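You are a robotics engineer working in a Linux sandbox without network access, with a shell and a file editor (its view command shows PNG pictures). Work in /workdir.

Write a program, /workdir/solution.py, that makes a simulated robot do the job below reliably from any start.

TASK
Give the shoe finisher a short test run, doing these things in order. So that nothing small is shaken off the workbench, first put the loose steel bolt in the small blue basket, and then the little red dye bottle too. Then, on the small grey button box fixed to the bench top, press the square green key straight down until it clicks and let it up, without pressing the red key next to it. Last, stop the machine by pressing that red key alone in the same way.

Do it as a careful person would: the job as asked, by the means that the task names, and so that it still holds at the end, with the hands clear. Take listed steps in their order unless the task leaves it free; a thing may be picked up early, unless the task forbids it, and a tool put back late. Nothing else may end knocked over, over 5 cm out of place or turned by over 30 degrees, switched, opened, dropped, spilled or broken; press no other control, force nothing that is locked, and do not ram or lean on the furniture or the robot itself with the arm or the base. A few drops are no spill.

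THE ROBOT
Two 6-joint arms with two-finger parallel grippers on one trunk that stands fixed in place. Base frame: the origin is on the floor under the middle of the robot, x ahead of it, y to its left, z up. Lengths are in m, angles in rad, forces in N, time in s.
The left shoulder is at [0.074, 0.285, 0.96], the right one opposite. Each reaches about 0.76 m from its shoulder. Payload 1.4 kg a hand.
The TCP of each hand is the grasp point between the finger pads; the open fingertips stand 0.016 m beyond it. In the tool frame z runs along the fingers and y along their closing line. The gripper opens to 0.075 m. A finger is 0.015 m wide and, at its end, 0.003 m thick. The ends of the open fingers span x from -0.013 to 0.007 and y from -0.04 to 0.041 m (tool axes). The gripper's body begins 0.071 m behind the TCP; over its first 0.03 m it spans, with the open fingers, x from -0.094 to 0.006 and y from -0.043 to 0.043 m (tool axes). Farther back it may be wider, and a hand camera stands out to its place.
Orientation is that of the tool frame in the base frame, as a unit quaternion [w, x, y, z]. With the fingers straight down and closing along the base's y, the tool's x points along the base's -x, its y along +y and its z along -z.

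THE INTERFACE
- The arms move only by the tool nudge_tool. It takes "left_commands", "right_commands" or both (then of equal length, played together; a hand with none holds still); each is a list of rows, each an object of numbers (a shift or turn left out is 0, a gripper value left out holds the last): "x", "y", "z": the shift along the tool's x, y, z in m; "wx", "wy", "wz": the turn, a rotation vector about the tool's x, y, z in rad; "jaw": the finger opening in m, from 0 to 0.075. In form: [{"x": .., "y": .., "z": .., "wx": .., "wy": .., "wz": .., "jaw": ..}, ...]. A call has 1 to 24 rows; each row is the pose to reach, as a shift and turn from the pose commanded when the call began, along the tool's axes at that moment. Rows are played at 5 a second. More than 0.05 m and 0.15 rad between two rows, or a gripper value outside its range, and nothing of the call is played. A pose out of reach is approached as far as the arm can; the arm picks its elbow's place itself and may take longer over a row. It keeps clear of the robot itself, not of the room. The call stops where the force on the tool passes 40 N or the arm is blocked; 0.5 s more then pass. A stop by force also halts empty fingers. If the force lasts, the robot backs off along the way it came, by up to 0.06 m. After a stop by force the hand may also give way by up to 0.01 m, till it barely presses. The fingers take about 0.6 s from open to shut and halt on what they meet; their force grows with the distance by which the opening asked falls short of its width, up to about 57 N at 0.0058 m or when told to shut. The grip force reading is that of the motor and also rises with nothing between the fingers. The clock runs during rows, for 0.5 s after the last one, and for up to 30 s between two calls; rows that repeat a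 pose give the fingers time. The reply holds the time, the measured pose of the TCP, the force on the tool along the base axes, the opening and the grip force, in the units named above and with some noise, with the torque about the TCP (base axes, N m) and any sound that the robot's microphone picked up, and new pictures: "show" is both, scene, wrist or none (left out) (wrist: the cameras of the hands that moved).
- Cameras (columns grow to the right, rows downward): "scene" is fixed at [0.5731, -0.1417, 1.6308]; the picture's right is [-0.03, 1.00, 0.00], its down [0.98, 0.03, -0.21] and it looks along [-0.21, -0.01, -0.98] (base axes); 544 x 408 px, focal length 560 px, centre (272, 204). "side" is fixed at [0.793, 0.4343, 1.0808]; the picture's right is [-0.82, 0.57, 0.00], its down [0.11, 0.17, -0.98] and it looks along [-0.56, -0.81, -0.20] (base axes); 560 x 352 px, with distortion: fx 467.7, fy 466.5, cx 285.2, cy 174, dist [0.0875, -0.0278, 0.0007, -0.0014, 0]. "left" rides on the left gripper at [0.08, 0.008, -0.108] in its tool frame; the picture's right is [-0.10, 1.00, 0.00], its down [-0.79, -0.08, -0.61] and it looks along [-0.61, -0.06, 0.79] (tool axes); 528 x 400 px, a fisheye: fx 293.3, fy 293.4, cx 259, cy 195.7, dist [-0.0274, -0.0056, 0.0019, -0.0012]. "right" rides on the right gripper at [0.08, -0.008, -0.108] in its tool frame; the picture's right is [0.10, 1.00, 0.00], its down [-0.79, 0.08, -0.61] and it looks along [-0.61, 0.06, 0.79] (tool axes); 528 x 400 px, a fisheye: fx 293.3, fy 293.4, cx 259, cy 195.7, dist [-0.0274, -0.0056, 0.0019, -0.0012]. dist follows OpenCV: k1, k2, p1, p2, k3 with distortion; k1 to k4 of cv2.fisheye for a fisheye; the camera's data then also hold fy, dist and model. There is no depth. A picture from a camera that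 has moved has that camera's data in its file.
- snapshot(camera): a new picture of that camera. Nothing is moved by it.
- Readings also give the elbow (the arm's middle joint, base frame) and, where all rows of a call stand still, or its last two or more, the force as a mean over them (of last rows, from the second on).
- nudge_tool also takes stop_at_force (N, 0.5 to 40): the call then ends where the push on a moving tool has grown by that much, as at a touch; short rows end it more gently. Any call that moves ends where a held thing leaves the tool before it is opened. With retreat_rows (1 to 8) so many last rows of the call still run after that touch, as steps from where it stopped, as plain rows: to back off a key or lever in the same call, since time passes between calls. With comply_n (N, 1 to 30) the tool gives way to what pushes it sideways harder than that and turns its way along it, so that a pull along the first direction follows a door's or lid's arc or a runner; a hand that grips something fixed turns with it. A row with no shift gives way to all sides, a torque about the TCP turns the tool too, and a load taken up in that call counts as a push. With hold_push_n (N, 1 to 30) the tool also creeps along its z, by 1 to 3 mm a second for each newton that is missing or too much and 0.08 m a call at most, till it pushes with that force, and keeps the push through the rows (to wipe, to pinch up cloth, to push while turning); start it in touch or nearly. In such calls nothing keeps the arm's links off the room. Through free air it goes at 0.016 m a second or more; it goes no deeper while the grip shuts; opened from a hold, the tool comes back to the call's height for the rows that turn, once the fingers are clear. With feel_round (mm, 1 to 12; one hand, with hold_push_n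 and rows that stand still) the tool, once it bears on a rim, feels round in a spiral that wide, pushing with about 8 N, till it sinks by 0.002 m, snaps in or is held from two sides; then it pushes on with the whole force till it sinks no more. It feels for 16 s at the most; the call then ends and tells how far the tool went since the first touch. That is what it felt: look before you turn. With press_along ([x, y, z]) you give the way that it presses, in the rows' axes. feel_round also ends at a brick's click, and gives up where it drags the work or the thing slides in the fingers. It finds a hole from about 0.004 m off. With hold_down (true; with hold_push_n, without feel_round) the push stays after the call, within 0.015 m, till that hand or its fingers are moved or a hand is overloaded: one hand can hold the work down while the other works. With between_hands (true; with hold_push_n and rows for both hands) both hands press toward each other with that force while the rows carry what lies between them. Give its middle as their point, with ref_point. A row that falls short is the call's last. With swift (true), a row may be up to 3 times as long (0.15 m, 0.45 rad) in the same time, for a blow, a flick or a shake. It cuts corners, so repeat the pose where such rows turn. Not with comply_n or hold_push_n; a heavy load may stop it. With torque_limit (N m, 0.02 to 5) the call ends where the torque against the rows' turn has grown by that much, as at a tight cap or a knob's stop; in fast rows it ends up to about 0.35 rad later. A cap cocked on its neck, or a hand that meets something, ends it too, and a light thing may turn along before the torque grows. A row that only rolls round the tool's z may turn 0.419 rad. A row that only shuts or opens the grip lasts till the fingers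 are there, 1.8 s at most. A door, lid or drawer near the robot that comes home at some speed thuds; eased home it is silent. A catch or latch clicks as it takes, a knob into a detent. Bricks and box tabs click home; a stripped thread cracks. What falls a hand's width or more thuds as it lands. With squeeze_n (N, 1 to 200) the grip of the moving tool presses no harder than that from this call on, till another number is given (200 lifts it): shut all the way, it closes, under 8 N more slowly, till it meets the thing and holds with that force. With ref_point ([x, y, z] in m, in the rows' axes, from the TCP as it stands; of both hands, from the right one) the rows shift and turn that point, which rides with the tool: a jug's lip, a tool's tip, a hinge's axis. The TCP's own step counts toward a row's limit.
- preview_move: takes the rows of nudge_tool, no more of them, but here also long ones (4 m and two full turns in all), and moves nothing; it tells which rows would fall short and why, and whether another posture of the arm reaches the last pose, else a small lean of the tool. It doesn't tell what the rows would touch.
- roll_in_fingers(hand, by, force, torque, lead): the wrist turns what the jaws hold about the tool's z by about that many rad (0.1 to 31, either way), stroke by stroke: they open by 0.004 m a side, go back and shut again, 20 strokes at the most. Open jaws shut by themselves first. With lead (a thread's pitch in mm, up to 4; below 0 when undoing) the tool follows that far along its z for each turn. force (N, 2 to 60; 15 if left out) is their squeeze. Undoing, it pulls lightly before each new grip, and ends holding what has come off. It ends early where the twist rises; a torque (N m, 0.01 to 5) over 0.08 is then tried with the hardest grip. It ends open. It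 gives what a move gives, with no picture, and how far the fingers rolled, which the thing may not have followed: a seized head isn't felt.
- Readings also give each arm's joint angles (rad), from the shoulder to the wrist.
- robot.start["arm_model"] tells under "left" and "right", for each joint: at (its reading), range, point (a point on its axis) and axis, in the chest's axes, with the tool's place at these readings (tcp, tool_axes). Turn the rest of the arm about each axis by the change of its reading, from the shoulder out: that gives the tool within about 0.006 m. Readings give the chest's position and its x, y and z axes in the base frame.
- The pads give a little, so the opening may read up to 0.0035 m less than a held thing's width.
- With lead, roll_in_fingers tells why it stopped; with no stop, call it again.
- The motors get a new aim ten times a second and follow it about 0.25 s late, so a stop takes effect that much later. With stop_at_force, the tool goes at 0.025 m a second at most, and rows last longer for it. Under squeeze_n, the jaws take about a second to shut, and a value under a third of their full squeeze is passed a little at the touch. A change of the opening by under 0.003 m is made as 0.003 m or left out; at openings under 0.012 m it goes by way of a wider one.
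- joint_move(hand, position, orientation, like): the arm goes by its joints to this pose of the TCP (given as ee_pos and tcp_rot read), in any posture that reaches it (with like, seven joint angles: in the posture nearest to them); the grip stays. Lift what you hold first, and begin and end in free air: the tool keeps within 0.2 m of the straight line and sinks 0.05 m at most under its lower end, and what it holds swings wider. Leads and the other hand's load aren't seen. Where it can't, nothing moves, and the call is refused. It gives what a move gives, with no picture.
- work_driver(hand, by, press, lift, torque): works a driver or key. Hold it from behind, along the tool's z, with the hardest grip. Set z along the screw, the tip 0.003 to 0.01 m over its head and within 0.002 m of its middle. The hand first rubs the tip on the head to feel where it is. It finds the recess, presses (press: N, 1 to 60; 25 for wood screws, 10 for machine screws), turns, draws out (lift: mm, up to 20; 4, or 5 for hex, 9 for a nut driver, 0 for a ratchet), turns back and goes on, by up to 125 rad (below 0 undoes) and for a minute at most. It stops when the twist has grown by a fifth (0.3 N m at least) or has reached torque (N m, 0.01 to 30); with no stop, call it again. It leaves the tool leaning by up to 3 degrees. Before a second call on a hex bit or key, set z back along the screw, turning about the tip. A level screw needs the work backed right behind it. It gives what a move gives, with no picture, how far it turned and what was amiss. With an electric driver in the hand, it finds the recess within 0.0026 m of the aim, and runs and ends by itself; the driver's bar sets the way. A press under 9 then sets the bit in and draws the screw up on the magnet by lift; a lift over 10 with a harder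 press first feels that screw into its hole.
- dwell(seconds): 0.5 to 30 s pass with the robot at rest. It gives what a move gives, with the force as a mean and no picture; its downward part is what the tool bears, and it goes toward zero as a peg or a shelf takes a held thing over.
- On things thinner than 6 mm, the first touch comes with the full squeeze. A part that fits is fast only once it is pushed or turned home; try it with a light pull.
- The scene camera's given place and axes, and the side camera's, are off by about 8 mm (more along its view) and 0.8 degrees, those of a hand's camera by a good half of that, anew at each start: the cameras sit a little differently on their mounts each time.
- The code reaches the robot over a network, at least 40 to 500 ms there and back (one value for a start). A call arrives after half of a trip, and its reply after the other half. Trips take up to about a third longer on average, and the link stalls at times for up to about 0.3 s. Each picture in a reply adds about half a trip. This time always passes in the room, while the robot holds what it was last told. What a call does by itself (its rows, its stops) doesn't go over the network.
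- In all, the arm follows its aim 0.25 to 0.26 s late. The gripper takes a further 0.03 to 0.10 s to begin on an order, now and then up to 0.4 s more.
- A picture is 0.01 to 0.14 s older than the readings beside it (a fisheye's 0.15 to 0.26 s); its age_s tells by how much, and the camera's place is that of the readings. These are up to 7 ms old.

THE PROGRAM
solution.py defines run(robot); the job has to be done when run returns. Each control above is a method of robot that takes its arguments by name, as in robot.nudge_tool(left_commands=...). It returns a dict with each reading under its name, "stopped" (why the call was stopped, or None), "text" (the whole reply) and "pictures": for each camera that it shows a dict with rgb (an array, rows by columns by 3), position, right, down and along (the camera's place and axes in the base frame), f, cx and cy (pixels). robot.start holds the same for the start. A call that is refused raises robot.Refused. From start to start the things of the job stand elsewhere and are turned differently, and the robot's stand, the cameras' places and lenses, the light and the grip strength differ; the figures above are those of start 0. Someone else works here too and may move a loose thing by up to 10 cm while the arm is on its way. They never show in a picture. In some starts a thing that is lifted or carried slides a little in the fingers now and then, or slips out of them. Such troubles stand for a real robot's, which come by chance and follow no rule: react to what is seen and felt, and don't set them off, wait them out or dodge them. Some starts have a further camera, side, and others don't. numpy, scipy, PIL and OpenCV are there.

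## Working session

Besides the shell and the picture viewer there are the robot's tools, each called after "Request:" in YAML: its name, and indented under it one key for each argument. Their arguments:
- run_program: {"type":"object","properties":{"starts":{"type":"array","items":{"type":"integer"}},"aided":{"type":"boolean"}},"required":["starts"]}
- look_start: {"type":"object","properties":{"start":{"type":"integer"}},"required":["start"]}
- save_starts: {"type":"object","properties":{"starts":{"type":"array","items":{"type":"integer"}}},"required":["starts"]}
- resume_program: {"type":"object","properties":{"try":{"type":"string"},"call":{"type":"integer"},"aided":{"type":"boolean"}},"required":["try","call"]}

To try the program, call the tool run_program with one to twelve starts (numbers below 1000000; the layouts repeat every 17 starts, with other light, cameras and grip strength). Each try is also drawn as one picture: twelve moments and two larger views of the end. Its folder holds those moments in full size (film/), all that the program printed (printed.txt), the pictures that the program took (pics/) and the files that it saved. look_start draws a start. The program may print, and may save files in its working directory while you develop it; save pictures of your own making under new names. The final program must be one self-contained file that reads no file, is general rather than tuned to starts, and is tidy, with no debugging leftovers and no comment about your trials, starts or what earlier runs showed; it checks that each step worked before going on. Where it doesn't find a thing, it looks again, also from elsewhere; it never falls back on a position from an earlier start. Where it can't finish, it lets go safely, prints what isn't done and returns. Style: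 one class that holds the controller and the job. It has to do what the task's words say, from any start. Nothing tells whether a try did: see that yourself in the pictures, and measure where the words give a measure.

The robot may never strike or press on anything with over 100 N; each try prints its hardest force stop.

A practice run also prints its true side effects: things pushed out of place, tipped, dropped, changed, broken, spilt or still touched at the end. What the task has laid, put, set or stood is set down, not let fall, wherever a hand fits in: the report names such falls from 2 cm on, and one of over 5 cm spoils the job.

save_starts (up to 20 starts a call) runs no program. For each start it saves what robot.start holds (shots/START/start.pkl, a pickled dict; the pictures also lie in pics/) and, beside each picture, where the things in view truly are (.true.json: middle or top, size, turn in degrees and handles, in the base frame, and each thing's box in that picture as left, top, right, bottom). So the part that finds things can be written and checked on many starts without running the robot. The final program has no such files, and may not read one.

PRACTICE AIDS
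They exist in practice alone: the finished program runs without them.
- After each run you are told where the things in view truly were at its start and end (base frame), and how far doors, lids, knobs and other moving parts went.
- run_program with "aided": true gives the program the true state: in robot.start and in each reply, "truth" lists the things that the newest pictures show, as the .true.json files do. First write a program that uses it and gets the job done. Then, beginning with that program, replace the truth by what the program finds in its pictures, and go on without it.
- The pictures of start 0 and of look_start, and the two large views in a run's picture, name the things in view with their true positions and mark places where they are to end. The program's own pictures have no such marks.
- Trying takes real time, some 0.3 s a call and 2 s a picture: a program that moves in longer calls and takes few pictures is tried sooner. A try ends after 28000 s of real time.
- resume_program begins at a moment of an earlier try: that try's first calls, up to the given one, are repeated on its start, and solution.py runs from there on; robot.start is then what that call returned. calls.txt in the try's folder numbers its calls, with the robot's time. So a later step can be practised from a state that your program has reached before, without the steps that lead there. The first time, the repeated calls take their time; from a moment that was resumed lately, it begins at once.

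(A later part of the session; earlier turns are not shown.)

```bash
cd /workdir && wc -l src/*.py && cat src/a_head.py src/b_init.py
```

```text
  118 src/a_head.py
   14 src/b_init.py
  444 src/c_see.py
  175 src/d_arm.py
  147 src/e_plan.py
  228 src/f_job.py
 1126 total
"""Test run of the shoe finisher.

The bolt and then the dye bottle are set down in the basket; then the green key and the
red key are pressed until each clicks.

The arms' readings are some millimetres and degrees off, so the job is steered by sight.
The scene camera's picture of the bench top serves as a map.  Each picture of a hand camera
is matched to the map's wood grain, which tells where that hand truly is.  Things are found
by fitting the outline of their known shape to the pictures.  All places are in the map's
frame unless they are called readings; lengths are in m and angles in rad.
"""
from itertools import product
from types import SimpleNamespace as Record

import cv2
import numpy as np
from scipy.spatial.transform import Rotation

HANDS = ("left", "right")
UP = np.array([0.0, 0.0, 1.0])

# The things.  Round ones are lists of (distance from the head or foot, radius).
PROFILES = {
    "bolt": np.array([(0.0, 0.007), (0.003, 0.007), (0.011, 0.004), (0.018, 0.004),
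                      (0.025, 0.004), (0.032, 0.004), (0.039, 0.004), (0.046, 0.004)]),
    "bottle": np.array([(0.0, 0.013), (0.012, 0.013), (0.024, 0.013), (0.036, 0.013),
                        (0.047, 0.013), (0.062, 0.012), (0.069, 0.012), (0.076, 0.012)]),
}
BOTTLE_BODY = np.array([(d, 0.013) for d in np.linspace(0.0, 0.052, 7)])
BASKET_HALF = np.array([0.070, 0.036])
BASKET_HEIGHT, BASKET_WALL, BASKET_FLOOR = 0.075, 0.0045, 0.004
KEY_SPACING, KEY_SIDE, KEY_MIDDLE, KEY_TOP = 0.054, 0.022, 0.0535, 0.057
# The machine's parts: place from the red key (along the keys, across), half sizes, height.
FIXTURES = ((-0.027, 0.010, (0.050, 0.031), 0.050), (0.07, 0.015, (0.05, 0.010), 0.030),
            (0.16, 0.085, (0.042, 0.105), 0.150), (0.105, 0.036, (0.018, 0.025), 0.125))

# How they are handled: least fit to count as seen, thickness, squeeze (N), openings.
SEEN = {"basket": 0.25, "bolt": 0.6, "bottle": 0.5}
THICKNESS = {"bolt": 0.008, "bottle": 0.026}
SQUEEZE = {"bolt": 35, "bottle": 18}
JAW_TO_PICK = {"bolt": 0.030, "bottle": 0.054}
JAW_TO_RELEASE = {"bolt": 0.014, "bottle": 0.033}
BOTTLE_GRIP_HEIGHT = 0.040
TRAVEL_HEIGHT = 0.165
KEY_FORCES = (3, 6, 9, 13, 17, 22, 28, 34)

# The hand.  The outline is (x, thickness, z) of a finger as its camera sees it.
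TIP, JAW_WIDE = 0.016, 0.075
FINGER_OUTLINE = np.array([(7.5, 20.4, -46.8), (7.5, 6.3, -12.6), (7.5, 3.1, 7.2),
                           (6.9, 3.2, 9.2), (9.7, 0.0, 9.2), (-10.1, 0.0, 8.2),
                           (-34.7, 0.0, -28.8)]) / 1000
HAND_BODY = np.array(
    [(x, y, -0.060) for x in np.linspace(0.01, -0.094, 7) for y in np.linspace(-0.047, 0.047, 5)]
    + [(x, y, z) for x, z in ((0.045, -0.10), (0.075, -0.092), (0.11, -0.092), (0.11, -0.125))
       for y in (-0.026, 0.0, 0.026)])

# The arm: its six moving joints, their dead play and their stiffness (N m per rad).
ARM_BASE, SHOULDER_OUT = np.array([0.06, 0.3, 0.0]), 0.02
LINKS, WRIST = np.array([0.264, 0.252, 0.074]), np.array([-0.0438, 0.0, -0.166])
JOINT_LIMITS = np.array([(-2.5, -1.53, 0.0, -1.29, -1.5, -2.05), (2.5, 2.05, 2.8, 1.77, 1.5, 2.05)])
JOINT_PLAY = np.array([0.0025, 0.012, 0.0065, 0.0035, 0.0025, 0.003])
JOINT_STIFFNESS = np.array([80.0, 80.0, 80.0, 40.0, 10.0, 10.0])

MAP_STEP, MAP_CORNER, MAP_CELLS = 0.0015, np.array([0.05, -0.8]), (620, 1070)


def unit(v):
    return v / (np.linalg.norm(v, axis=-1, keepdims=True) + 1e-12)


def dot(a, b):
    return np.sum(a * b, axis=-1)


def wrap(angle):
    return (angle + np.pi) % (2 * np.pi) - np.pi


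def heading(yaw):
    """The level unit vector of a compass angle."""
    return np.stack([np.cos(yaw), np.sin(yaw), np.zeros_like(yaw)], axis=-1)


def turn(vector):
    return Rotation.from_rotvec(vector).as_matrix()


def turn_vector(matrix):
    return Rotation.from_matrix(matrix).as_rotvec()


def attitude(yaw, pitch=0.0, roll=0.0):
    """Tool axes with the fingers down, pitched toward the yaw and rolled about it."""
    angles = np.stack(np.broadcast_arrays(yaw, roll, np.pi - pitch), axis=-1)
    return Rotation.from_euler("ZXY", angles).as_matrix()


def shortfall(value, wanted):
    """A cost that is 0 at the wanted value or more, 1 at zero and higher below."""
    return np.square(np.maximum(1 - value / wanted, 0.0))


def blur(image, sigma):
    return cv2.GaussianBlur(image, (0, 0), sigma)


def masked_blur(image, mask, sigma):
    return blur(image * mask, sigma) / (blur(mask, sigma) + 1e-5)


def disk(radius):
    return cv2.getStructuringElement(cv2.MORPH_ELLIPSE, (2 * radius + 1,) * 2)


def ramp(x, low, high):
    return np.clip((x - low) / (high - low), 0.0, 1.0)


class FinisherTestRun:
    """The controller of the two arms and their cameras, and the job itself.

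    A setback that is worth another try raises InterruptedError; the end of all tries
    raises RuntimeError."""

    def __init__(self, robot):
        self.robot = robot
        self.random = np.random.default_rng(0)
        self.bench = self.map = self.keys = None
        self.things = dict.fromkeys(SEEN)
        self.missed = {name: [] for name in SEEN}
        self.arms = [self.make_arm(name, side) for name, side in (("left", 1), ("right", -1))]
```

```bash
cd /workdir && cat src/c_see.py
```

```text
    # ------------------------------------------------------------------ cameras

    @staticmethod
    def make_view(picture):
        """A picture with its camera and, for each pixel, how well it fits some colours."""
        rgb = np.asarray(picture["rgb"], np.float32)
        r, g, b = np.moveaxis(np.log(blur(rgb, 0.8) + 4), -1, 0)
        warm, yellow = r - g, g - b
        wood = ((warm + yellow > 0.25) & (yellow > np.maximum(0.16, 0.6 * warm))
                & (warm > -0.02) & (warm < 0.55) & (r > np.log(25))).astype(np.uint8)
        wood = cv2.morphologyEx(wood, cv2.MORPH_OPEN, disk(1))
        weight = wood.astype(np.float32)
        wood_warm, wood_yellow = (
            (blur(c * weight, 12) + 0.05 * (np.median(c[wood > 0]) if wood.any() else 0.28))
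            / (blur(weight, 12) + 0.05) for c in (warm, yellow))
        hue = warm - np.maximum(yellow, 0.0) * wood_warm / wood_yellow
        cast = np.clip(0.55 - np.median(wood_warm + wood_yellow), -0.17, 0.12)
        blue = ramp(b - r - cast, 0.12, 0.30) * ramp(g, np.log(25), np.log(45))
        glare = ramp(b, np.log(190), np.log(225)) * cv2.dilate(blue, disk(4))
        blue = np.maximum(blue, glare)
        unlike_wood = np.maximum(ramp(np.abs(hue), 0.10, 0.30), ramp(yellow / wood_yellow, 0.9, 0.3))
        wood = cv2.erode(cv2.morphologyEx(wood, cv2.MORPH_CLOSE, disk(3)), disk(2))
        axes = np.transpose([picture[k] for k in ("right", "down", "along")])
        return Record(
            p=np.array(picture["position"], float), R=Rotation.from_matrix(axes).as_matrix(),
            f=np.array([picture["f"], picture.get("fy", picture["f"])]),
            centre=np.array([picture["cx"], picture["cy"]]) - 0.5,
            dist=np.array(picture.get("dist", np.zeros(5))),
            fisheye=picture.get("model") == "fisheye",
            rgb=rgb, light=np.log(rgb @ np.float32([0.4, 0.45, 0.15]) + 8),
            wood=wood.astype(np.float32), blue=blue,
            thing=unlike_wood * (1 - blue), red=ramp(hue, 0.10, 0.30) * (1 - blue),
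            key_red=ramp(warm - np.maximum(yellow, 0.0), 0.2, 0.5),
            key_green=ramp(np.minimum(-warm, 3 * yellow), 0.15, 0.45))

    @staticmethod
    def bend(view, x):
        """The lens's distortion factor at an angle (fisheye) or a tangent (other lenses)."""
        k = view.dist[:4] if view.fisheye else view.dist[:2]
        return 1 + x * x * np.polyval(k[::-1], x * x)

    def project(self, view, points):
        q = ((points - view.p) @ view.R).astype(np.float32)
        off = np.hypot(q[..., 0], q[..., 1]) + 1e-9
        angle = np.minimum(np.arctan2(off, q[..., 2]), 1.3)
        x = angle if view.fisheye else np.tan(angle)
        scale = x * self.bend(view, np.minimum(x, 1.3)) / off
        return q[..., :2] * scale[..., None] * view.f + view.centre

    def ray(self, view, pixel):
        m = (np.asarray(pixel, float) - view.centre) / view.f
        x = off = np.linalg.norm(m) + 1e-9
        for _ in range(8):
            x = off / self.bend(view, x)
        angle = x if view.fisheye else np.arctan(x)
        return view.R @ np.append(m * np.sin(angle) / off, np.cos(angle))

    def at_height(self, view, pixel, z):
        ray = self.ray(view, pixel)
        return view.p + ray * (z - view.p[2]) / ray[2]

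    @staticmethod
    def pick_pixels(image, pixels):
        """Values at a table of pixels; NaN outside the picture."""
        pixels = pixels.astype(np.float32)
        return np.concatenate([
            cv2.remap(image, pixels[i:i + 30000], None, cv2.INTER_LINEAR, borderValue=np.nan)
            for i in range(0, len(pixels), 30000)])

    def sample(self, view, image, points):
        return self.pick_pixels(image, self.project(view, points))

    def cover(self, view, points):
        """The pixels of a view that the hull of these points covers."""
        hull = cv2.convexHull(np.rint(self.project(view, points)).astype(np.int32))
        return cv2.fillConvexPoly(np.zeros(view.light.shape, np.uint8), hull, 1)

    def climb(self, score, seed, spread, widths, count=250):
        """Maximise score(trials, width) around a seed, from coarse widths to fine ones."""
        mean, floor = np.array(seed, float), np.diag(np.square(spread))
        cover = floor
        for width in widths:
            trials = self.random.multivariate_normal(mean, cover, count)
            trials[0] = mean
            best = trials[np.argsort(-score(trials, width))[:max(15, count // 50)]]
            mean, cover = best.mean(axis=0), 1.5 * np.cov(best.T) + 1e-3 * floor
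        return mean

    # ------------------------------------------------------------------ the map

    @staticmethod
    def grain(light, wood):
        """The fine pattern of the wood with even contrast, and where it is seen."""
        mask = (wood > 0.98).astype(np.float32)
        light = np.nan_to_num(light)
        fine = masked_blur(light, mask, 0.9) - masked_blur(light, mask, 3.5)
        return mask * fine / np.sqrt(masked_blur(fine * fine, mask, 7) + 0.004 ** 2), mask

    def make_map(self, view):
        cells = np.moveaxis(np.indices(MAP_CELLS), 0, -1) * MAP_STEP + MAP_CORNER
        points = np.dstack([cells, np.full(MAP_CELLS, self.bench)])
        grain, mask = self.grain(self.sample(view, view.light, points),
                                 self.sample(view, view.wood, points))
        self.map = Record(points=points, grain=grain, mask=mask, view=view,
                          slope=np.dstack(np.gradient(grain, MAP_STEP)))
        solid = cv2.morphologyEx(mask, cv2.MORPH_OPEN, disk(4)).astype(np.uint8)
        parts = cv2.connectedComponents(solid)[1]
        top = parts == 1 + np.argmax(np.bincount(parts.ravel())[1:])
        self.map.beside = 1 - self.cover(view, points[top]).astype(np.float32)

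    def flatten(self, view, points):
        """The grain that a view shows at these points of the bench top."""
        pixels = self.project(view, points)
        distance = np.linalg.norm(points - view.p, axis=-1)
        near = ramp(view.f[0] * MAP_STEP / distance, 1.3, 3.0).astype(np.float32)
        light = ((1 - near) * self.pick_pixels(view.light, pixels)
                 + near * self.pick_pixels(blur(view.light, 1.2), pixels))
        steep = view.p[2] - self.bench > 0.42 * distance
        return self.grain(light, self.pick_pixels(view.wood, pixels) * steep)

    @staticmethod
    def flow(view, points, pivot):
        """How flattened points move when the camera is shifted and turned about the pivot."""
        rays = points - view.p
        motion = np.zeros((len(points), 3, 6))
        motion[..., :3] = np.eye(3)
        motion[..., 3:] = np.moveaxis(np.cross(np.eye(3)[:, None], points - pivot), 0, -1)
        return motion[:, :2] - (rays[:, :2] / rays[:, 2:])[..., None] * motion[:, 2:]

    def match_patches(self, view, window, pivot, doubt, reach):
        """The camera motion on which most patches of grain agree, or None."""
        points, half = self.map.points[window], 12
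        grain, mask = self.flatten(view, points)
        padded = np.pad(self.map.grain[window], reach)
        fits, places = [], []
        for i, j in product(*(range(0, n - 2 * half, 16) for n in mask.shape)):
            patch = np.s_[i:i + 2 * half, j:j + 2 * half]
            if mask[patch].mean() > 0.7:
                around = padded[i:i + 2 * (half + reach), j:j + 2 * (half + reach)]
                fits.append(np.maximum(cv2.matchTemplate(around, grain[patch], cv2.TM_CCORR), 0))
                places.append(points[i + half, j + half])
        if len(fits) < 6:
            return None
        flow = self.flow(view, np.array(places), pivot).reshape(-1, 6) / MAP_STEP

        def agreement(motions, width):
            smooth = np.array([blur(fit * fit, width) for fit in fits])
            cells = np.rint(motions @ flow.T).astype(int).reshape(len(motions), -1, 2)
            cells = np.clip(cells + reach, 0, 2 * reach)
            return smooth[np.arange(len(fits)), cells[..., 0], cells[..., 1]].sum(axis=1)

        widths = np.geomspace(reach / 10, 0.5, 4 + reach // 8)
        return self.climb(agreement, np.zeros(6), doubt, widths, count=3000)

    def register(self, view, pivot, doubt):
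        """Move a view's camera till its wood grain lies on the map's; tell if it then does."""
        ahead = self.ray(view, view.centre)
        height = view.p[2] - self.bench
        middle = (view.p[:2] + 0.5 * height * ahead[:2] - MAP_CORNER) / MAP_STEP
        half = int(min(0.3, 1.8 * height) / MAP_STEP)
        window = tuple(slice(max(int(m) - half, 0), max(int(m) + half, 0)) for m in middle)
        points, known = self.map.points[window], self.map.grain[window]
        if min(known.shape) < 40:
            return False
        pivot, total = np.array(pivot), np.zeros(6)

        def displace(motion):
            rotation = turn(motion[3:])
            view.p, view.R = pivot + motion[:3] + rotation @ (view.p - pivot), rotation @ view.R
            pivot[:] += motion[:3]
            total[:] += motion

        close = np.minimum(doubt, np.repeat([0.005, 0.02], 3))
        for spread, reach in ([(doubt, 40)] if doubt[0] > 0.008 else []) + [(close, 12)]:
            motion = self.match_patches(view, window, pivot, spread, reach)
            if motion is not None:
                displace(motion)
        for _ in range(8):
            grain, mask = self.flatten(view, points)
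            mask *= self.map.mask[window]
            likeness = mask * blur(grain * known, 7) / np.sqrt(
                blur(grain * grain * mask, 7) * blur(known * known * mask, 7) + 1e-3)
            weight = ramp(likeness, 0.2, 1.2) ** 2 * cv2.erode(mask, disk(1)) / 20
            used = weight > 0
            if used.sum() < 1500:
                return False
            flow = self.flow(view, points[used], pivot)
            a, b = (np.einsum("ni,nij->nj", slope[used], flow) for slope in
                    (self.map.slope[window], np.dstack(np.gradient(grain, MAP_STEP))))
            normal = (a.T * weight[used]) @ b
            motion = np.linalg.solve((normal + normal.T) / 2 + np.diag(doubt ** -2.0),
                                     (a + b).T @ (weight * (grain - known))[used] / 2
                                     - total / doubt ** 2)
            displace(motion)
            if np.abs(motion / np.repeat([1, 5], 3)).max() < 1e-4:
                break
        view.likeness = likeness.sum() / mask.sum()
        return view.likeness > 0.45 and np.abs(total / doubt).max() < 5

    def fit_mount(self, views):
        """How far a hand camera sits from its given place, by the open fingers' outline.

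        The views' cameras are given in the tool's frame."""
        outline = np.concatenate([
            np.linspace(a, b, 2 * n + 1)[1::2] for a, b, n in
            zip(FINGER_OUTLINE, FINGER_OUTLINE[1:], (14, 8, 1, 2, 3, 14))])
        tangents = np.repeat(unit(np.diff(FINGER_OUTLINE, axis=0)), (14, 8, 1, 2, 3, 14), axis=0)
        outline[:, 1] += JAW_WIDE / 2
        points = np.vstack([outline, outline * [1, -1, 1]])
        tangents = np.vstack([tangents, tangents * [-1, 1, -1]])

        def sharpness(offsets, width):
            total = 0.0
            for view in views:
                shifted = points - offsets[:, None]
                pixels = self.project(view, shifted)
                along = unit(self.project(view, shifted + 0.001 * tangents) - pixels)
                out = width * along[..., ::-1] * [-1, 1]
                light = blur(view.light, 0.6 * width)
                step = self.pick_pixels(light, pixels + out) - self.pick_pixels(light, pixels - out)
                total = total + np.tanh(np.nan_to_num(step)).mean(axis=1)
            return total

        grid = np.array(list(product(*(np.arange(-n, n + 1, 2) for n in (16, 12, 22))))) / 1000
        seed = grid[np.argmax(sharpness(grid, 3.0))]
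        return self.climb(sharpness, seed, [0.002] * 3, (2.5, 2, 1.5, 1.2, 1, 1, 1, 1))

    # ------------------------------------------------------------------ finding things

    @staticmethod
    def rod_outline(eye, middle, axis, profile, length, grow):
        """Points on the outline of round things seen from the eye, grown by a margin."""
        side = unit(np.cross(axis, middle - eye) + 1e-9)[:, None]
        axis, middle = axis[:, None], middle[:, None]
        away = np.cross(side, axis)
        along, radius = profile[:, :1] - length / 2, profile[:, 1:] + grow
        parts = [middle + along[1:-1] * axis + s * radius[1:-1] * side for s in (-1, 1)]
        arc = np.radians([[25], [57], [90], [123], [155]])
        for end, outward in ((0, -1), (-1, 1)):
            centre = middle + (along[end] + outward * grow) * axis
            facing = np.sign(outward * dot(eye - centre, axis))[..., None]
            parts.append(centre + radius[end] * (np.cos(arc) * side + facing * np.sin(arc) * away))
        return np.concatenate(parts, axis=1)

    def contrast(self, view, image, inside, outside):
        """The step across an outline; its weakest third counts more, as it must be closed."""
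        step = np.nan_to_num(self.sample(view, image, inside) - self.sample(view, image, outside))
        weakest = np.sort(step, axis=1)[:, :step.shape[1] // 3]
        return 0.7 * step.mean(axis=1) + 0.3 * np.maximum(weakest, 0).mean(axis=1)

    @staticmethod
    def margin(view, points, width):
        """The width, widened by the blur of the view at these points."""
        return np.hypot(width, 1.8 * np.linalg.norm(points[0] - view.p) / view.f[0])

    def rod_fit(self, view, name, middle, axis, width):
        """How well a bolt or bottle in these poses fits the view, from 0 to about 1."""
        profile, width = PROFILES[name], self.margin(view, middle, width)
        length, inner = profile[-1, 0], min(width, profile[-1, 1] - 0.001)

        def part(image, shape):
            return self.contrast(view, image, *(
                self.rod_outline(view.p, middle, axis, shape, length, g) for g in (-inner, width)))

        fit = part(view.bolt if name == "bolt" else view.thing, profile)
        return fit if name == "bolt" else 0.75 * fit + 0.35 * part(view.red, BOTTLE_BODY)

    def rod_pose(self, name, upright, trials):
        """Middles and axes of a bolt or bottle that rests at trials of (x, y, yaw)."""
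        profile = PROFILES[name]
        height = profile[-1, 0] / 2 if upright else profile[[0, -1], 1].mean()
        middle = np.column_stack([trials[:, :2], np.full(len(trials), self.bench + height)])
        if self.things.get("basket"):
            middle[:, 2] += BASKET_FLOOR * (self.basket_distance(middle) < 0)
        slope = (profile[-1, 1] - profile[0, 1]) / profile[-1, 0]
        axis = np.tile(UP, (len(trials), 1)) if upright else unit(heading(trials[:, 2]) + slope * UP)
        return middle, axis

    def basket_fit(self, view, trials, width):
        """How well the basket at trials of (x, y, yaw) fits the blue in the view."""
        middle = np.column_stack([trials[:, :2], np.full(len(trials), self.bench)])
        inside, outside, width = [], [], self.margin(view, middle, width)
        for side in range(4):
            normal = heading(trials[:, 2] + side * np.pi / 2)
            along = np.cross(UP, normal)
            depth, half = BASKET_HALF[side % 2], BASKET_HALF[1 - side % 2]
            wall = middle + depth * normal
            facing = dot(view.p - wall, normal)[:, None] > 0
            edge = wall + np.where(facing, 0.0, BASKET_HEIGHT) * UP
            out = unit(np.cross(along, edge - view.p))
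            out *= np.sign(dot(out, edge - middle - BASKET_HEIGHT / 2 * UP))[:, None]
            steps = np.linspace(-0.92, 0.92, int(half * 150))[:, None] * half
            line = edge[:, None] + steps * along[:, None]
            inside.append(line - width * out[:, None])
            outside.append(line + width * out[:, None])
        return self.contrast(view, view.blue, np.hstack(inside), np.hstack(outside))

    def bolt_image(self, view):
        """What may be steel.  In the basket it mirrors the blue, but is greyer or darker."""
        basket = self.things.get("basket")
        if not basket:
            return view.thing
        corners = np.array([(1, 1), (1, -1), (-1, -1), (-1, 1)])
        edge = np.linspace(corners, np.roll(corners, 1, axis=0), 8).reshape(-1, 2)
        axes = heading(basket.yaw + np.array([0, np.pi / 2]))
        outer, inner = (basket.p + edge * (BASKET_HALF + grow) @ axes
                        for grow in (0.002, -BASKET_WALL - 0.002))
        whole = self.cover(view, np.vstack([outer, outer + BASKET_HEIGHT * UP]))
        floor = (self.cover(view, inner + BASKET_FLOOR * UP)
                 * self.cover(view, inner + BASKET_HEIGHT * UP))
        size = int(0.016 * view.f[0] / np.linalg.norm(basket.p - view.p))
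        usual = cv2.medianBlur(view.rgb.astype(np.uint8), 2 * min(size, 40) + 1)
        red, _, blue = np.moveaxis(np.log((usual + 4.0) / (blur(view.rgb, 0.8) + 4)), -1, 0)
        greyer = ramp(blue - red, 0.03, 0.12) * floor
        steel = greyer + ramp(blue, 0.05, 0.25) * cv2.dilate(greyer, disk(size // 4))
        steel = np.where(floor * np.isfinite(view.thing), np.minimum(steel, 1.0), np.nan)
        return np.where(whole, steel, view.thing).astype(np.float32)

    def find(self, name, views, expected=None):
        """The best fit of a loose thing, near its expected place if there is one, or None."""
        if name == "bolt":
            for view in views:
                view.bolt = self.bolt_image(view)
        best = max((self.find_as(name, upright, views, expected)
                    for upright in ((True, False) if name == "bottle" else (False,))),
                   key=lambda thing: thing.support * (1.15 if thing.upright else 1.0))
        if best.support and expected is not None and np.linalg.norm(best.p - expected) < 0.025:
            return best if best.score > 0.65 * SEEN[name] else None
        return best if best.score > SEEN[name] else None

    def find_as(self, name, upright, views, expected):
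        step, yaws, widths = {"bolt": (0.003, 20, (3, 2.5, 2, 1.5, 1.5, 1.5)),
                              "bottle": (0.005, 1 if upright else 16, (5, 4, 3, 2, 1.5, 1.5)),
                              "basket": (0.009, 15, (8, 6, 4, 3, 2, 2, 2))}[name]
        widths = np.array(widths) / 1000

        def fits(trials, width):
            if name == "basket":
                return np.array([self.basket_fit(view, trials, width) for view in views])
            pose = self.rod_pose(name, upright, trials)
            return np.array([self.rod_fit(view, name, *pose, width) for view in views])

        def score(trials, width):
            each = fits(trials, width)
            return (each * np.abs(each)).sum(axis=0) * (1 + self.nearness(trials, expected))

        best = Record(name=name, upright=upright, score=0.0, support=0.0)
        cells = self.likely_cells(name, upright, views, step, expected)
        if not len(cells):
            return best
        angles = np.arange(yaws) * (np.pi if name == "basket" else 2 * np.pi) / yaws
        trials = np.column_stack([np.repeat(cells, yaws, axis=0), np.tile(angles, len(cells))])
        rough = score(trials, widths[0])
        for _ in range(4):
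            seed = trials[np.argmax(rough)]
            trial = self.climb(score, seed, (step, step, 0.12), widths, count=150)[None]
            support = score(trial, widths[-1])[0]
            if support > best.support:
                best.support, best.score = support, fits(trial, widths[-1]).max()
                best.p, best.yaw = np.append(trial[0, :2], self.bench), trial[0, 2]
                if name != "basket":
                    (best.p,), (best.axis,) = self.rod_pose(name, upright, trial)
            rough[(np.linalg.norm(trials[:, :2] - seed[:2], axis=1) < 0.02)
                  & (np.cos(trials[:, 2] - seed[2]) > 0.5)] = -1
            if rough.max() < 0.3 * best.support:
                break
        return best

    @staticmethod
    def nearness(places, expected):
        if expected is None:
            return 0.0
        return 0.6 * np.exp(-np.square((places[:, :2] - expected[:2]) / 0.03).sum(axis=1))

    def likely_cells(self, name, upright, views, step, expected):
        """The free places near a given one where the views show most of the thing's colour."""
        cells = np.moveaxis(np.mgrid[0.15:0.78:step, -0.65:0.65:step], 0, -1)
        height = {"bolt": 0.005, "bottle": 0.06 if upright else 0.013, "basket": 0.04}[name]
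        points = np.dstack([cells, np.full(cells.shape[:2], self.bench + height)])
        likely = np.zeros(cells.shape[:2])
        for view in views:
            image = getattr(view, {"basket": "blue", "bolt": "bolt", "bottle": "thing"}[name])
            shown = self.sample(view, image, points)
            shown = np.nan_to_num(shown, nan=0.3)
            if name == "basket":
                spot = blur(shown, 0.02 / step)
            else:
                size = PROFILES[name][-1, 1] / step
                spot = blur(shown, 0.6 * size) - cv2.morphologyEx(
                    shown, cv2.MORPH_OPEN, disk(int(2 * size) + 1))
            steep = view.p[2] - points[..., 2] > 0.45 * np.linalg.norm(points - view.p, axis=-1)
            likely += steep * np.maximum(spot, 0) ** 2
        if expected is not None:
            distance = np.linalg.norm(cells - expected[:2], axis=-1)
            likely = (likely + (distance < 0.011)) * (distance < 0.14)
        likely *= sum(np.linalg.norm(cells - p[:2], axis=-1) < 0.02 for p in self.missed[name]) < 2
        ground = points - height * UP
        likely *= ~(self.sample(self.map.view, self.map.beside, ground) > 0.5)
        for middle, yaw, half, _ in self.fixtures():
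            likely *= self.box_distance(ground, middle, yaw, half) > 0
        order = np.argsort(-likely.ravel())[:min(300, np.sum(likely > 0.05))]
        return cells.reshape(-1, 2)[order]

    def fixtures(self):
        """The button box, its conduit and the isolator panel as (middle, yaw, half, height)."""
        red = self.keys["red"]
        along = unit(red - self.keys["green"])
        away = np.cross(UP, along)
        away *= np.sign(away @ red)
        yaw = np.arctan2(along[1], along[0])
        return [(red + a * along + b * away, yaw, np.array(half), height)
                for a, b, half, height in FIXTURES]

    def basket_distance(self, points):
        """Level distance from the basket's outer wall; below zero within it."""
        basket = self.things["basket"]
        return self.box_distance(points, basket.p, basket.yaw, BASKET_HALF)

    @staticmethod
    def box_distance(points, middle, yaw, half):
        axes = heading(yaw + np.array([0, np.pi / 2]))
        beyond = np.abs((points - middle) @ axes.T) - half
        return np.linalg.norm(np.maximum(beyond, 0), axis=-1) + np.minimum(beyond.max(axis=-1), 0)

    def key_pixels(self, view):
        """The pixels of the green and the red key: two like, solid patches side by side."""
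        patches = []
        for image in (view.key_green, view.key_red):
            solid = cv2.morphologyEx((image > 0.5).astype(np.uint8), cv2.MORPH_OPEN, disk(1))
            outlines = cv2.findContours(cv2.morphologyEx(solid, cv2.MORPH_CLOSE, disk(2)),
                                        cv2.RETR_EXTERNAL, cv2.CHAIN_APPROX_NONE)[0]
            moments = [cv2.moments(cv2.convexHull(outline)) for outline in outlines]
            patches.append([(np.array([m["m10"], m["m01"]]) / m["m00"], np.sqrt(m["m00"]) + 1)
                            for m in moments if m["m00"] > 30])
        best, least = None, 0.5
        for (green, green_size), (red, red_size) in product(*patches):
            between = self.pick_pixels(view.thing, np.linspace(green, red, 9)[None, 3:6]).mean()
            spacing = 2 * np.linalg.norm(green - red) / (green_size + red_size)
            misfit = (abs(np.log(green_size / red_size)) + 0.5 * (1 - between)
                      + abs(np.log(spacing * KEY_SIDE / KEY_SPACING + 1e-9)))
            if misfit < least:
                best, least = (green, red), misfit
        return best
```

```bash
cd /workdir && cat src/d_arm.py src/e_plan.py
```

```text
    # ------------------------------------------------------------------ the arms

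    def make_arm(self, name, side):
        """An arm's state.  Its true pose is its reading, moved by shift and turned by twist."""
        start = self.robot.start
        arm = Record(name=name, side=side, base=start["chest position"] + ARM_BASE * [1, side, 1],
                     shift=np.zeros(3), twist=np.eye(3), unseen=np.inf, held=None, parked=False,
                     offset=np.zeros(6), play=np.zeros(6))
        self.read(arm, start)
        arm.command = arm.q
        view = self.make_view(start["pictures"][name])
        arm.camera_p, arm.camera_R = (view.p - arm.p) @ arm.R, arm.R.T @ view.R
        return arm

    def read(self, arm, reply):
        arm.p = np.array(reply[f"{arm.name}_ee_pos"], float)
        arm.R = Rotation.from_quat(np.roll(reply[f"{arm.name}_tcp_rot"], -1)).as_matrix()
        arm.q = self.joints(arm, arm.p, arm.R)[0]
        arm.gap = reply[f"{arm.name}_finger_gap"]

    @staticmethod
    def pose(arm):
        return arm.p + arm.shift, arm.R @ arm.twist

    @staticmethod
    def tool_pose(arm, q):
        """The readings of the tool's pose at these joint angles."""
        leans = np.cumsum(q[..., 1:4], axis=-1)
        wrist = (arm.base + (SHOULDER_OUT + np.sin(leans) @ LINKS)[..., None] * heading(q[..., 0])
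                 + (np.cos(leans) @ LINKS)[..., None] * UP)
        angles = np.concatenate([leans[..., 2:], q[..., 4:]], axis=-1)
        R = turn(q[..., :1] * UP) @ Rotation.from_euler("YXZ", angles).as_matrix()
        return wrist - R @ WRIST, R

    @staticmethod
    def joints(arm, p, R):
        """The joint angles for these readings, and how far they are from the arm's limits."""
        wrist = p + R @ WRIST - arm.base
        azimuth = np.arctan2(wrist[..., 1], wrist[..., 0])
        lean, side, spin = Rotation.from_matrix(
            turn(-azimuth[..., None] * UP) @ R).as_euler("YXZ").T
        lean = lean % (2 * np.pi)
        upper, fore, last = LINKS
        out = np.hypot(wrist[..., 0], wrist[..., 1]) - SHOULDER_OUT - last * np.sin(lean)
        up = wrist[..., 2] - last * np.cos(lean)
        span = np.hypot(out, up)
        elbow = np.arccos(np.clip((span ** 2 - upper ** 2 - fore ** 2) / (2 * upper * fore), -1, 1))
        shoulder = np.arctan2(out, up) - np.arctan2(fore * np.sin(elbow), upper + fore * np.cos(elbow))
        q = np.stack([azimuth, shoulder, elbow, lean - shoulder - elbow, side, spin], axis=-1)
        room = np.minimum(q - JOINT_LIMITS[0], JOINT_LIMITS[1] - q).min(axis=-1)
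        return q, np.minimum(room, 8 * (upper + fore - span))

    def move(self, arm, p, R, pace=0.03, jaw=None, push=None):
        """Bring the TCP to a pose along a straight line, by pace a row.

        The joints are led by their play and by the offset that they last showed in free air.
        With push, the hand is expected to touch, and is made to press down with that force."""
        p, R = p - arm.shift, R @ arm.twist.T
        share = np.linspace(0, 1, 120)[:, None]
        goal = self.joints(arm, p, R)[0]
        turning = self.tool_pose(arm, arm.q + share * (goal - arm.q))[1]
        path = self.joints(arm, arm.p + share * (p - arm.p), turning)[0]
        plays = [arm.play]
        for step in np.diff(path, axis=0):
            plays.append(np.clip(plays[-1] + 6 * step, -JOINT_PLAY, JOINT_PLAY))
        commands = path + arm.offset + plays
        commands += (1 - share) * (arm.command - commands[0])
        if push:
            levers = (self.tool_pose(arm, goal + 1e-3 * np.eye(6))[0] - p)[:, 2] / 1e-3
            commands -= share * push * levers / JOINT_STIFFNESS
        commands[1:] = np.clip(commands[1:], *JOINT_LIMITS)
        places, axes = self.tool_pose(arm, commands)
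        shifts = np.linalg.norm(np.diff(places, axis=0), axis=1)
        turns = np.linalg.norm(turn_vector(axes[1:] @ np.swapaxes(axes[:-1], 1, 2)), axis=1)
        rows = np.append(0, np.cumsum(np.maximum(shifts, turns / 3.5) / pace + 1e-9))
        easing = rows[-1] - min(rows[-1], 1.0) * np.array([0.4, 0.12, 0.0, 0.0])
        times = np.append(np.linspace(0, easing[0], int(easing[0]) + 2)[1:], easing[1:])
        commands = np.transpose([np.interp(times, rows, joint) for joint in commands.T])
        arm.play, arm.parked = plays[-1], False
        arm.unseen += np.linalg.norm(p - arm.p) + 0.15 * np.linalg.norm(goal - arm.q)
        reply = self.send(arm, commands, jaw)
        if push is None:
            lag = np.clip(arm.command - arm.q - arm.offset - arm.play, -0.04, 0.04)
            play = np.clip(arm.play + 0.6 * lag, -JOINT_PLAY, JOINT_PLAY)
            arm.offset, arm.play = arm.offset + lag - (play - arm.play), play
        return reply

    def send(self, arm, commands, jaw, **options):
        """Play joint commands as rows of the tool; a stop or a lost thing is a setback."""
        for first in range(0, len(commands), 24):
            batch = commands[first:first + 24]
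            p, R = self.tool_pose(arm, arm.command)
            places, axes = self.tool_pose(arm, batch)
            rows = [dict(zip(("x", "y", "z", "wx", "wy", "wz"), row), **(
                {} if jaw is None else {"jaw": jaw}))
                for row in np.hstack([(places - p) @ R, turn_vector(R.T @ axes)]).tolist()]
            reply = self.robot.nudge_tool(**{f"{arm.name}_commands": rows}, **options)
            self.read(arm, reply)
            arm.command = arm.q + arm.offset + arm.play if reply["stopped"] else batch[-1]
            if arm.held and arm.gap < THICKNESS[arm.held.name] - 0.0045:
                self.things[arm.held.name], arm.held = None, None
                raise InterruptedError("the thing has left the fingers")
            if reply["stopped"]:
                raise InterruptedError(reply["stopped"])
        return reply

    def set_jaw(self, arm, jaw, **options):
        self.send(arm, np.tile(arm.command, (3, 1)), jaw, **options)

    def touch_down(self, arm, p, R):
        """Lower the hand to where it should touch, and on till it sinks no more."""
        self.move(arm, p, R, pace=0.01, push=0)
        for depth in (0.005, 0.010, 0.015, 0.020):
            height = arm.p[2]
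            self.move(arm, p - depth * UP, R, pace=0.005, push=0)
            if height - arm.p[2] < 0.0025:
                return
        raise InterruptedError("nothing is met where it should be")

    def rise(self, arm):
        """Go straight up till clear of the loose things, then back to travelling height."""
        p, R = self.pose(arm)
        hanging = 0.06 if arm.held and arm.held.name == "bottle" else TIP
        above, hover = self.route(p, R, max(self.bench + BASKET_HEIGHT + hanging - p[2], 0.0))
        if above[2] > p[2] + 0.005:
            self.move(arm, above, R, pace=0.015)
        if hover[2] > above[2] + 0.005:
            self.move(arm, hover, R)

    def travel(self, arm, p, R, jaw=None):
        """Go to a high pose, with the other arm out of the way."""
        for other in self.arms:
            if other is not arm:
                self.park(other)
        self.move(arm, p, R, pace=0.025 if arm.held else 0.038, jaw=jaw)

    def park(self, arm):
        if not arm.parked:
            if self.bench:
                self.rise(arm)
            self.move(arm, arm.base + [0.19, arm.side * 0.12, 0.04], attitude(0.0, 0.15), pace=0.038)
            arm.parked = True

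    def snapshot(self, camera):
        return self.make_view(self.robot.snapshot(camera=camera)["pictures"][camera])

    def look(self, arm, view=None):
        """A view from the hand, which also brings the hand's shift and twist up to date."""
        view = view or self.snapshot(arm.name)
        p, R = self.pose(arm)
        for doubt in ((0.004, 0.012), (0.010, 0.03), (0.016, 0.06))[int(arm.unseen > 0.2):]:
            view.p, view.R = p + R @ arm.camera_p, R @ arm.camera_R
            if self.register(view, p, np.repeat(doubt, 3)):
                R = view.R @ arm.camera_R.T
                arm.shift, arm.twist, arm.unseen = view.p - R @ arm.camera_p - arm.p, arm.R.T @ R, 0
                break
        p, R = self.pose(arm)
        view.p, view.R = p + R @ arm.camera_p, R @ arm.camera_R
        for side in (-1, 1):
            finger = (FINGER_OUTLINE + [0, arm.gap / 2, 0]) * [1, side, 1]
            hidden = cv2.dilate(self.cover(view, p + finger @ R.T), disk(3)) > 0
            view.thing[hidden] = view.red[hidden] = view.blue[hidden] = np.nan
        return view

    def face(self, arm, target, spin=0.0):
        """Turn the hand's camera on a place of the bench, from high up; spin turns it aside."""
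        offset = (target - arm.base) * [1, 1, 0]
        yaw = np.arctan2(offset[1], offset[0])
        out = np.clip(np.linalg.norm(offset) - 0.10 * np.cos(spin), 0.24, 0.44)
        tilt = np.interp(out, (0.24, 0.44), (0.05, 0.2 + 0.2 * np.cos(spin)))
        p = np.append((arm.base + out * heading(yaw))[:2], self.bench + 0.21)
        self.rise(arm)
        self.travel(arm, p, attitude(yaw, tilt) @ turn(-spin * UP),
                    jaw=None if arm.held else JAW_WIDE)

    # ------------------------------------------------------------------ planning

    @staticmethod
    def finger_points(gap):
        """Points on the edges of the fingers, in the tool's frame."""
        height = np.arange(0, 0.076, 0.005)
        back = -np.interp(height, (0, 0.039, 0.055, 0.075), (0.013, 0.042, 0.058, 0.089))
        thick = np.interp(height, (0, 0.056, 0.075), (0.003, 0.020, 0.024))
        return np.vstack([
            np.column_stack([x, side * (gap / 2 + part * thick), TIP - height])
            for x, part in ((np.full_like(back, 0.007), 1.0), (back, 0.4)) for side in (-1, 1)])

    def obstacles(self, but):
        """What stands on the bench, as boxes of (middle, yaw, half sizes, height)."""
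        boxes = self.fixtures()
        for name, thing in self.things.items():
            if thing and name not in but:
                if name == "basket":
                    half, height = BASKET_HALF, BASKET_HEIGHT
                else:
                    length, radius = PROFILES[name][-1, 0], PROFILES[name][0, 1]
                    half = np.array([radius if thing.upright else length / 2, radius])
                    height = length if thing.upright else 2 * radius
                boxes.append((thing.p, thing.yaw, half, height))
        return boxes

    def clearance(self, points, boxes):
        return np.min([np.maximum(self.box_distance(points, middle, yaw, half),
                                  points[..., 2] - self.bench - height)
                       for middle, yaw, half, height in boxes], axis=(0, -1))

    def room_in_basket(self, points):
        """How far points are within the basket's walls or above its rim."""
        return np.maximum(-self.basket_distance(points) - BASKET_WALL,
                          points[..., 2] - self.bench - BASKET_HEIGHT).min(axis=-1)

    def route(self, p, R, rise):
        """The way out from a pose: a place straight above it, then one at travelling height."""
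        above, back = p + rise * UP, UP - R[..., 2]
        climb = np.maximum(self.bench + TRAVEL_HEIGHT - above[..., 2:], 0.0)
        return above, above + back / back[..., 2:] * climb

    def reach_cost(self, arm, places, R):
        room = np.min([self.joints(arm, p - arm.shift, R @ arm.twist.T)[1] for p in places], axis=0)
        return 3 * shortfall(room, 0.25) + 10 * (room < 0.03)

    def upright_cost(self, arm, p, R, rise, hand, boxes):
        """The cost of poses of a hand in the open: for reach, for tight room and for tilt."""
        places = (p, *self.route(p, R, rise))
        hand = hand @ np.swapaxes(R, 1, 2)
        clear = np.min([self.clearance(hand + place[:, None], boxes) for place in places], axis=0)
        return (self.reach_cost(arm, places, R) + 2 * shortfall(clear, 0.02) + 10 * (clear < 0.001)
                + 4 * (1 + R[:, 2, 2]))

    @staticmethod
    def cheapest(plans, what):
        plan = min(plans, key=lambda plan: plan.cost)
        if plan.cost > 12:
            raise RuntimeError(f"no hand can get at {what}")
        return plan

    def plan_pick(self, arm, thing):
        """The best grip on a thing that also lets this arm bring it to the basket."""
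        if thing.upright:
            yaws, rolls = np.arange(0, 2 * np.pi, np.pi / 12), [0.0]
        else:
            yaws, rolls = thing.yaw + np.array([0, np.pi]), np.linspace(-0.5, 0.5, 11)
        yaw, pitch, roll = np.transpose(list(product(yaws, np.linspace(-0.5, 0.9, 21), rolls)))
        R = attitude(yaw, pitch, roll)
        fingers = self.finger_points(JAW_TO_PICK[thing.name])
        lowest = (R[:, 2] @ fingers.T).min(axis=1)
        p = thing.p - R @ [-0.001, 0.0, TIP - 0.005]
        p[:, 2] = self.bench + (BOTTLE_GRIP_HEIGHT if thing.upright else 0.0) - lowest
        rise = 0.045 if thing.upright else 0.014 + 2 * PROFILES[thing.name][0, 1] * 0.7
        cost = 2 * np.square(roll / 0.4) + self.upright_cost(
            arm, p, R, rise, np.vstack([fingers, HAND_BODY]), self.obstacles([thing.name]))
        basket = self.things["basket"].p
        toward = np.arctan2(*(basket - arm.base)[1::-1])
        entry = np.tile(basket + 0.14 * UP - 0.015 * heading(toward), (len(p), 1))
        leeway = 0.0 if thing.upright else 0.6
        cost += 0.7 * self.reach_cost(arm, [entry], attitude(toward, np.minimum(pitch + leeway, 0.9)))
        best = np.argmin(cost)
        return Record(arm=arm, p=p[best], R=R[best], rise=rise, cost=cost[best])

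    def plan_place(self, arm):
        """The best pose to let go of the held thing, low down in the basket."""
        held, basket = arm.held, self.things["basket"]
        profile = PROFILES[held.name]
        length, radius = profile[-1, 0], profile[0, 1]
        ends = np.outer([-1, 1], held.axis * length / 2)
        fingers = self.finger_points(JAW_TO_RELEASE[held.name])
        rest = np.array([np.arctan2(-held.up[0], -held.up[2]), np.arcsin(held.up[1])])
        leeway = 0.05 if held.upright else 0.45
        others = self.obstacles([held.name, "basket"])
        boxes = self.obstacles([held.name])

        def poses(trials):
            along, across, fall = trials[:, :1], trials[:, 1:2], np.abs(trials[:, 2:3])
            R = attitude(trials[:, 3], *(rest + leeway * trials[:, 4:]).T)
            fall = 0 * fall if held.upright else fall
            height = np.abs(R[:, 2] @ ends[0])[:, None] + (0.0 if held.upright else radius)
            middle = (basket.p + along * heading(basket.yaw) + across * heading(basket.yaw + np.pi / 2)
                      + (BASKET_FLOOR + fall + height) * UP)
            return middle - R @ held.p, R, middle, fall

        def cost(trials):
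            p, R, middle, fall = poses(trials)
            turned = np.swapaxes(R, 1, 2)
            thing = middle[:, None] + ends @ turned
            level = thing * [1, 1, 0] + self.bench * UP
            hand = p[:, None] + fingers @ turned
            tight = np.minimum(self.room_in_basket(hand), self.clearance(hand, others))
            body = self.clearance(p[:, None] + HAND_BODY @ turned, boxes)
            room = np.minimum(self.room_in_basket(level), self.clearance(level, others)) - radius
            places = (p, *self.route(p, R, BASKET_HEIGHT + 0.008 - fall))
            return (self.reach_cost(arm, places, R) + 3 * shortfall(tight, 0.007)
                    + 3 * shortfall(body, 0.008) + 3 * shortfall(room, 0.012)
                    + np.square(fall[:, 0] / 0.011) + np.square(trials[:, 4:]).sum(axis=1)
                    + 2 * (1 + R[:, 2, 2])
                    + (held.name == "bolt") * 1.5 * shortfall(np.abs(trials[:, 0]), 0.036))

        bounds = np.array([0.045, 0.012, 0.025, np.pi, 1.2, 1.2])
        trials = self.random.uniform(-bounds, bounds, (5000, 6))
        rough, found = cost(trials), []
        for _ in range(4):
            seed = trials[np.argmin(rough)]
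            found.append(self.climb(lambda t, _: -cost(t), seed, bounds / [5, 3, 5, 12, 4, 4], range(8)))
            rough[(trials[:, 0] * seed[0] > 0) & (np.cos(trials[:, 3] - seed[3]) > 0.7)] = np.inf
        best = np.array([min(found, key=lambda trial: cost(trial[None])[0])])
        (p,), (R,), _, ((fall,),) = poses(best)
        return Record(arm=arm, p=p, R=R, rise=BASKET_HEIGHT + 0.008 - fall, cost=cost(best)[0],
                      fall=fall, trial=best[0])

    def plan_press(self, arm, colour):
        """The best pose of the shut fingers on the middle of a key."""
        yaw, pitch, roll = np.transpose(list(product(
            np.arange(-2.4, 2.5, 0.2), np.linspace(0, 0.9, 14), np.linspace(-0.6, 0.6, 7))))
        R = attitude(yaw, pitch, roll)
        fingers = self.finger_points(0.0)
        contact = np.column_stack([np.interp(pitch, (0, 0.2), (-0.002, 0.005)), 0 * yaw, TIP + 0 * yaw])
        p = self.keys[colour] - np.einsum("nij,nj->ni", R, contact)
        p[:, 2] = self.bench + KEY_TOP - (R[:, 2] @ fingers.T).min(axis=1)
        cost = np.square(roll / 0.4) + self.upright_cost(
            arm, p, R, 0.014, np.vstack([fingers, HAND_BODY]), self.obstacles([])[1:])
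        best = np.argmin(cost)
        return Record(arm=arm, p=p[best], R=R[best], rise=0.014, cost=cost[best])
```

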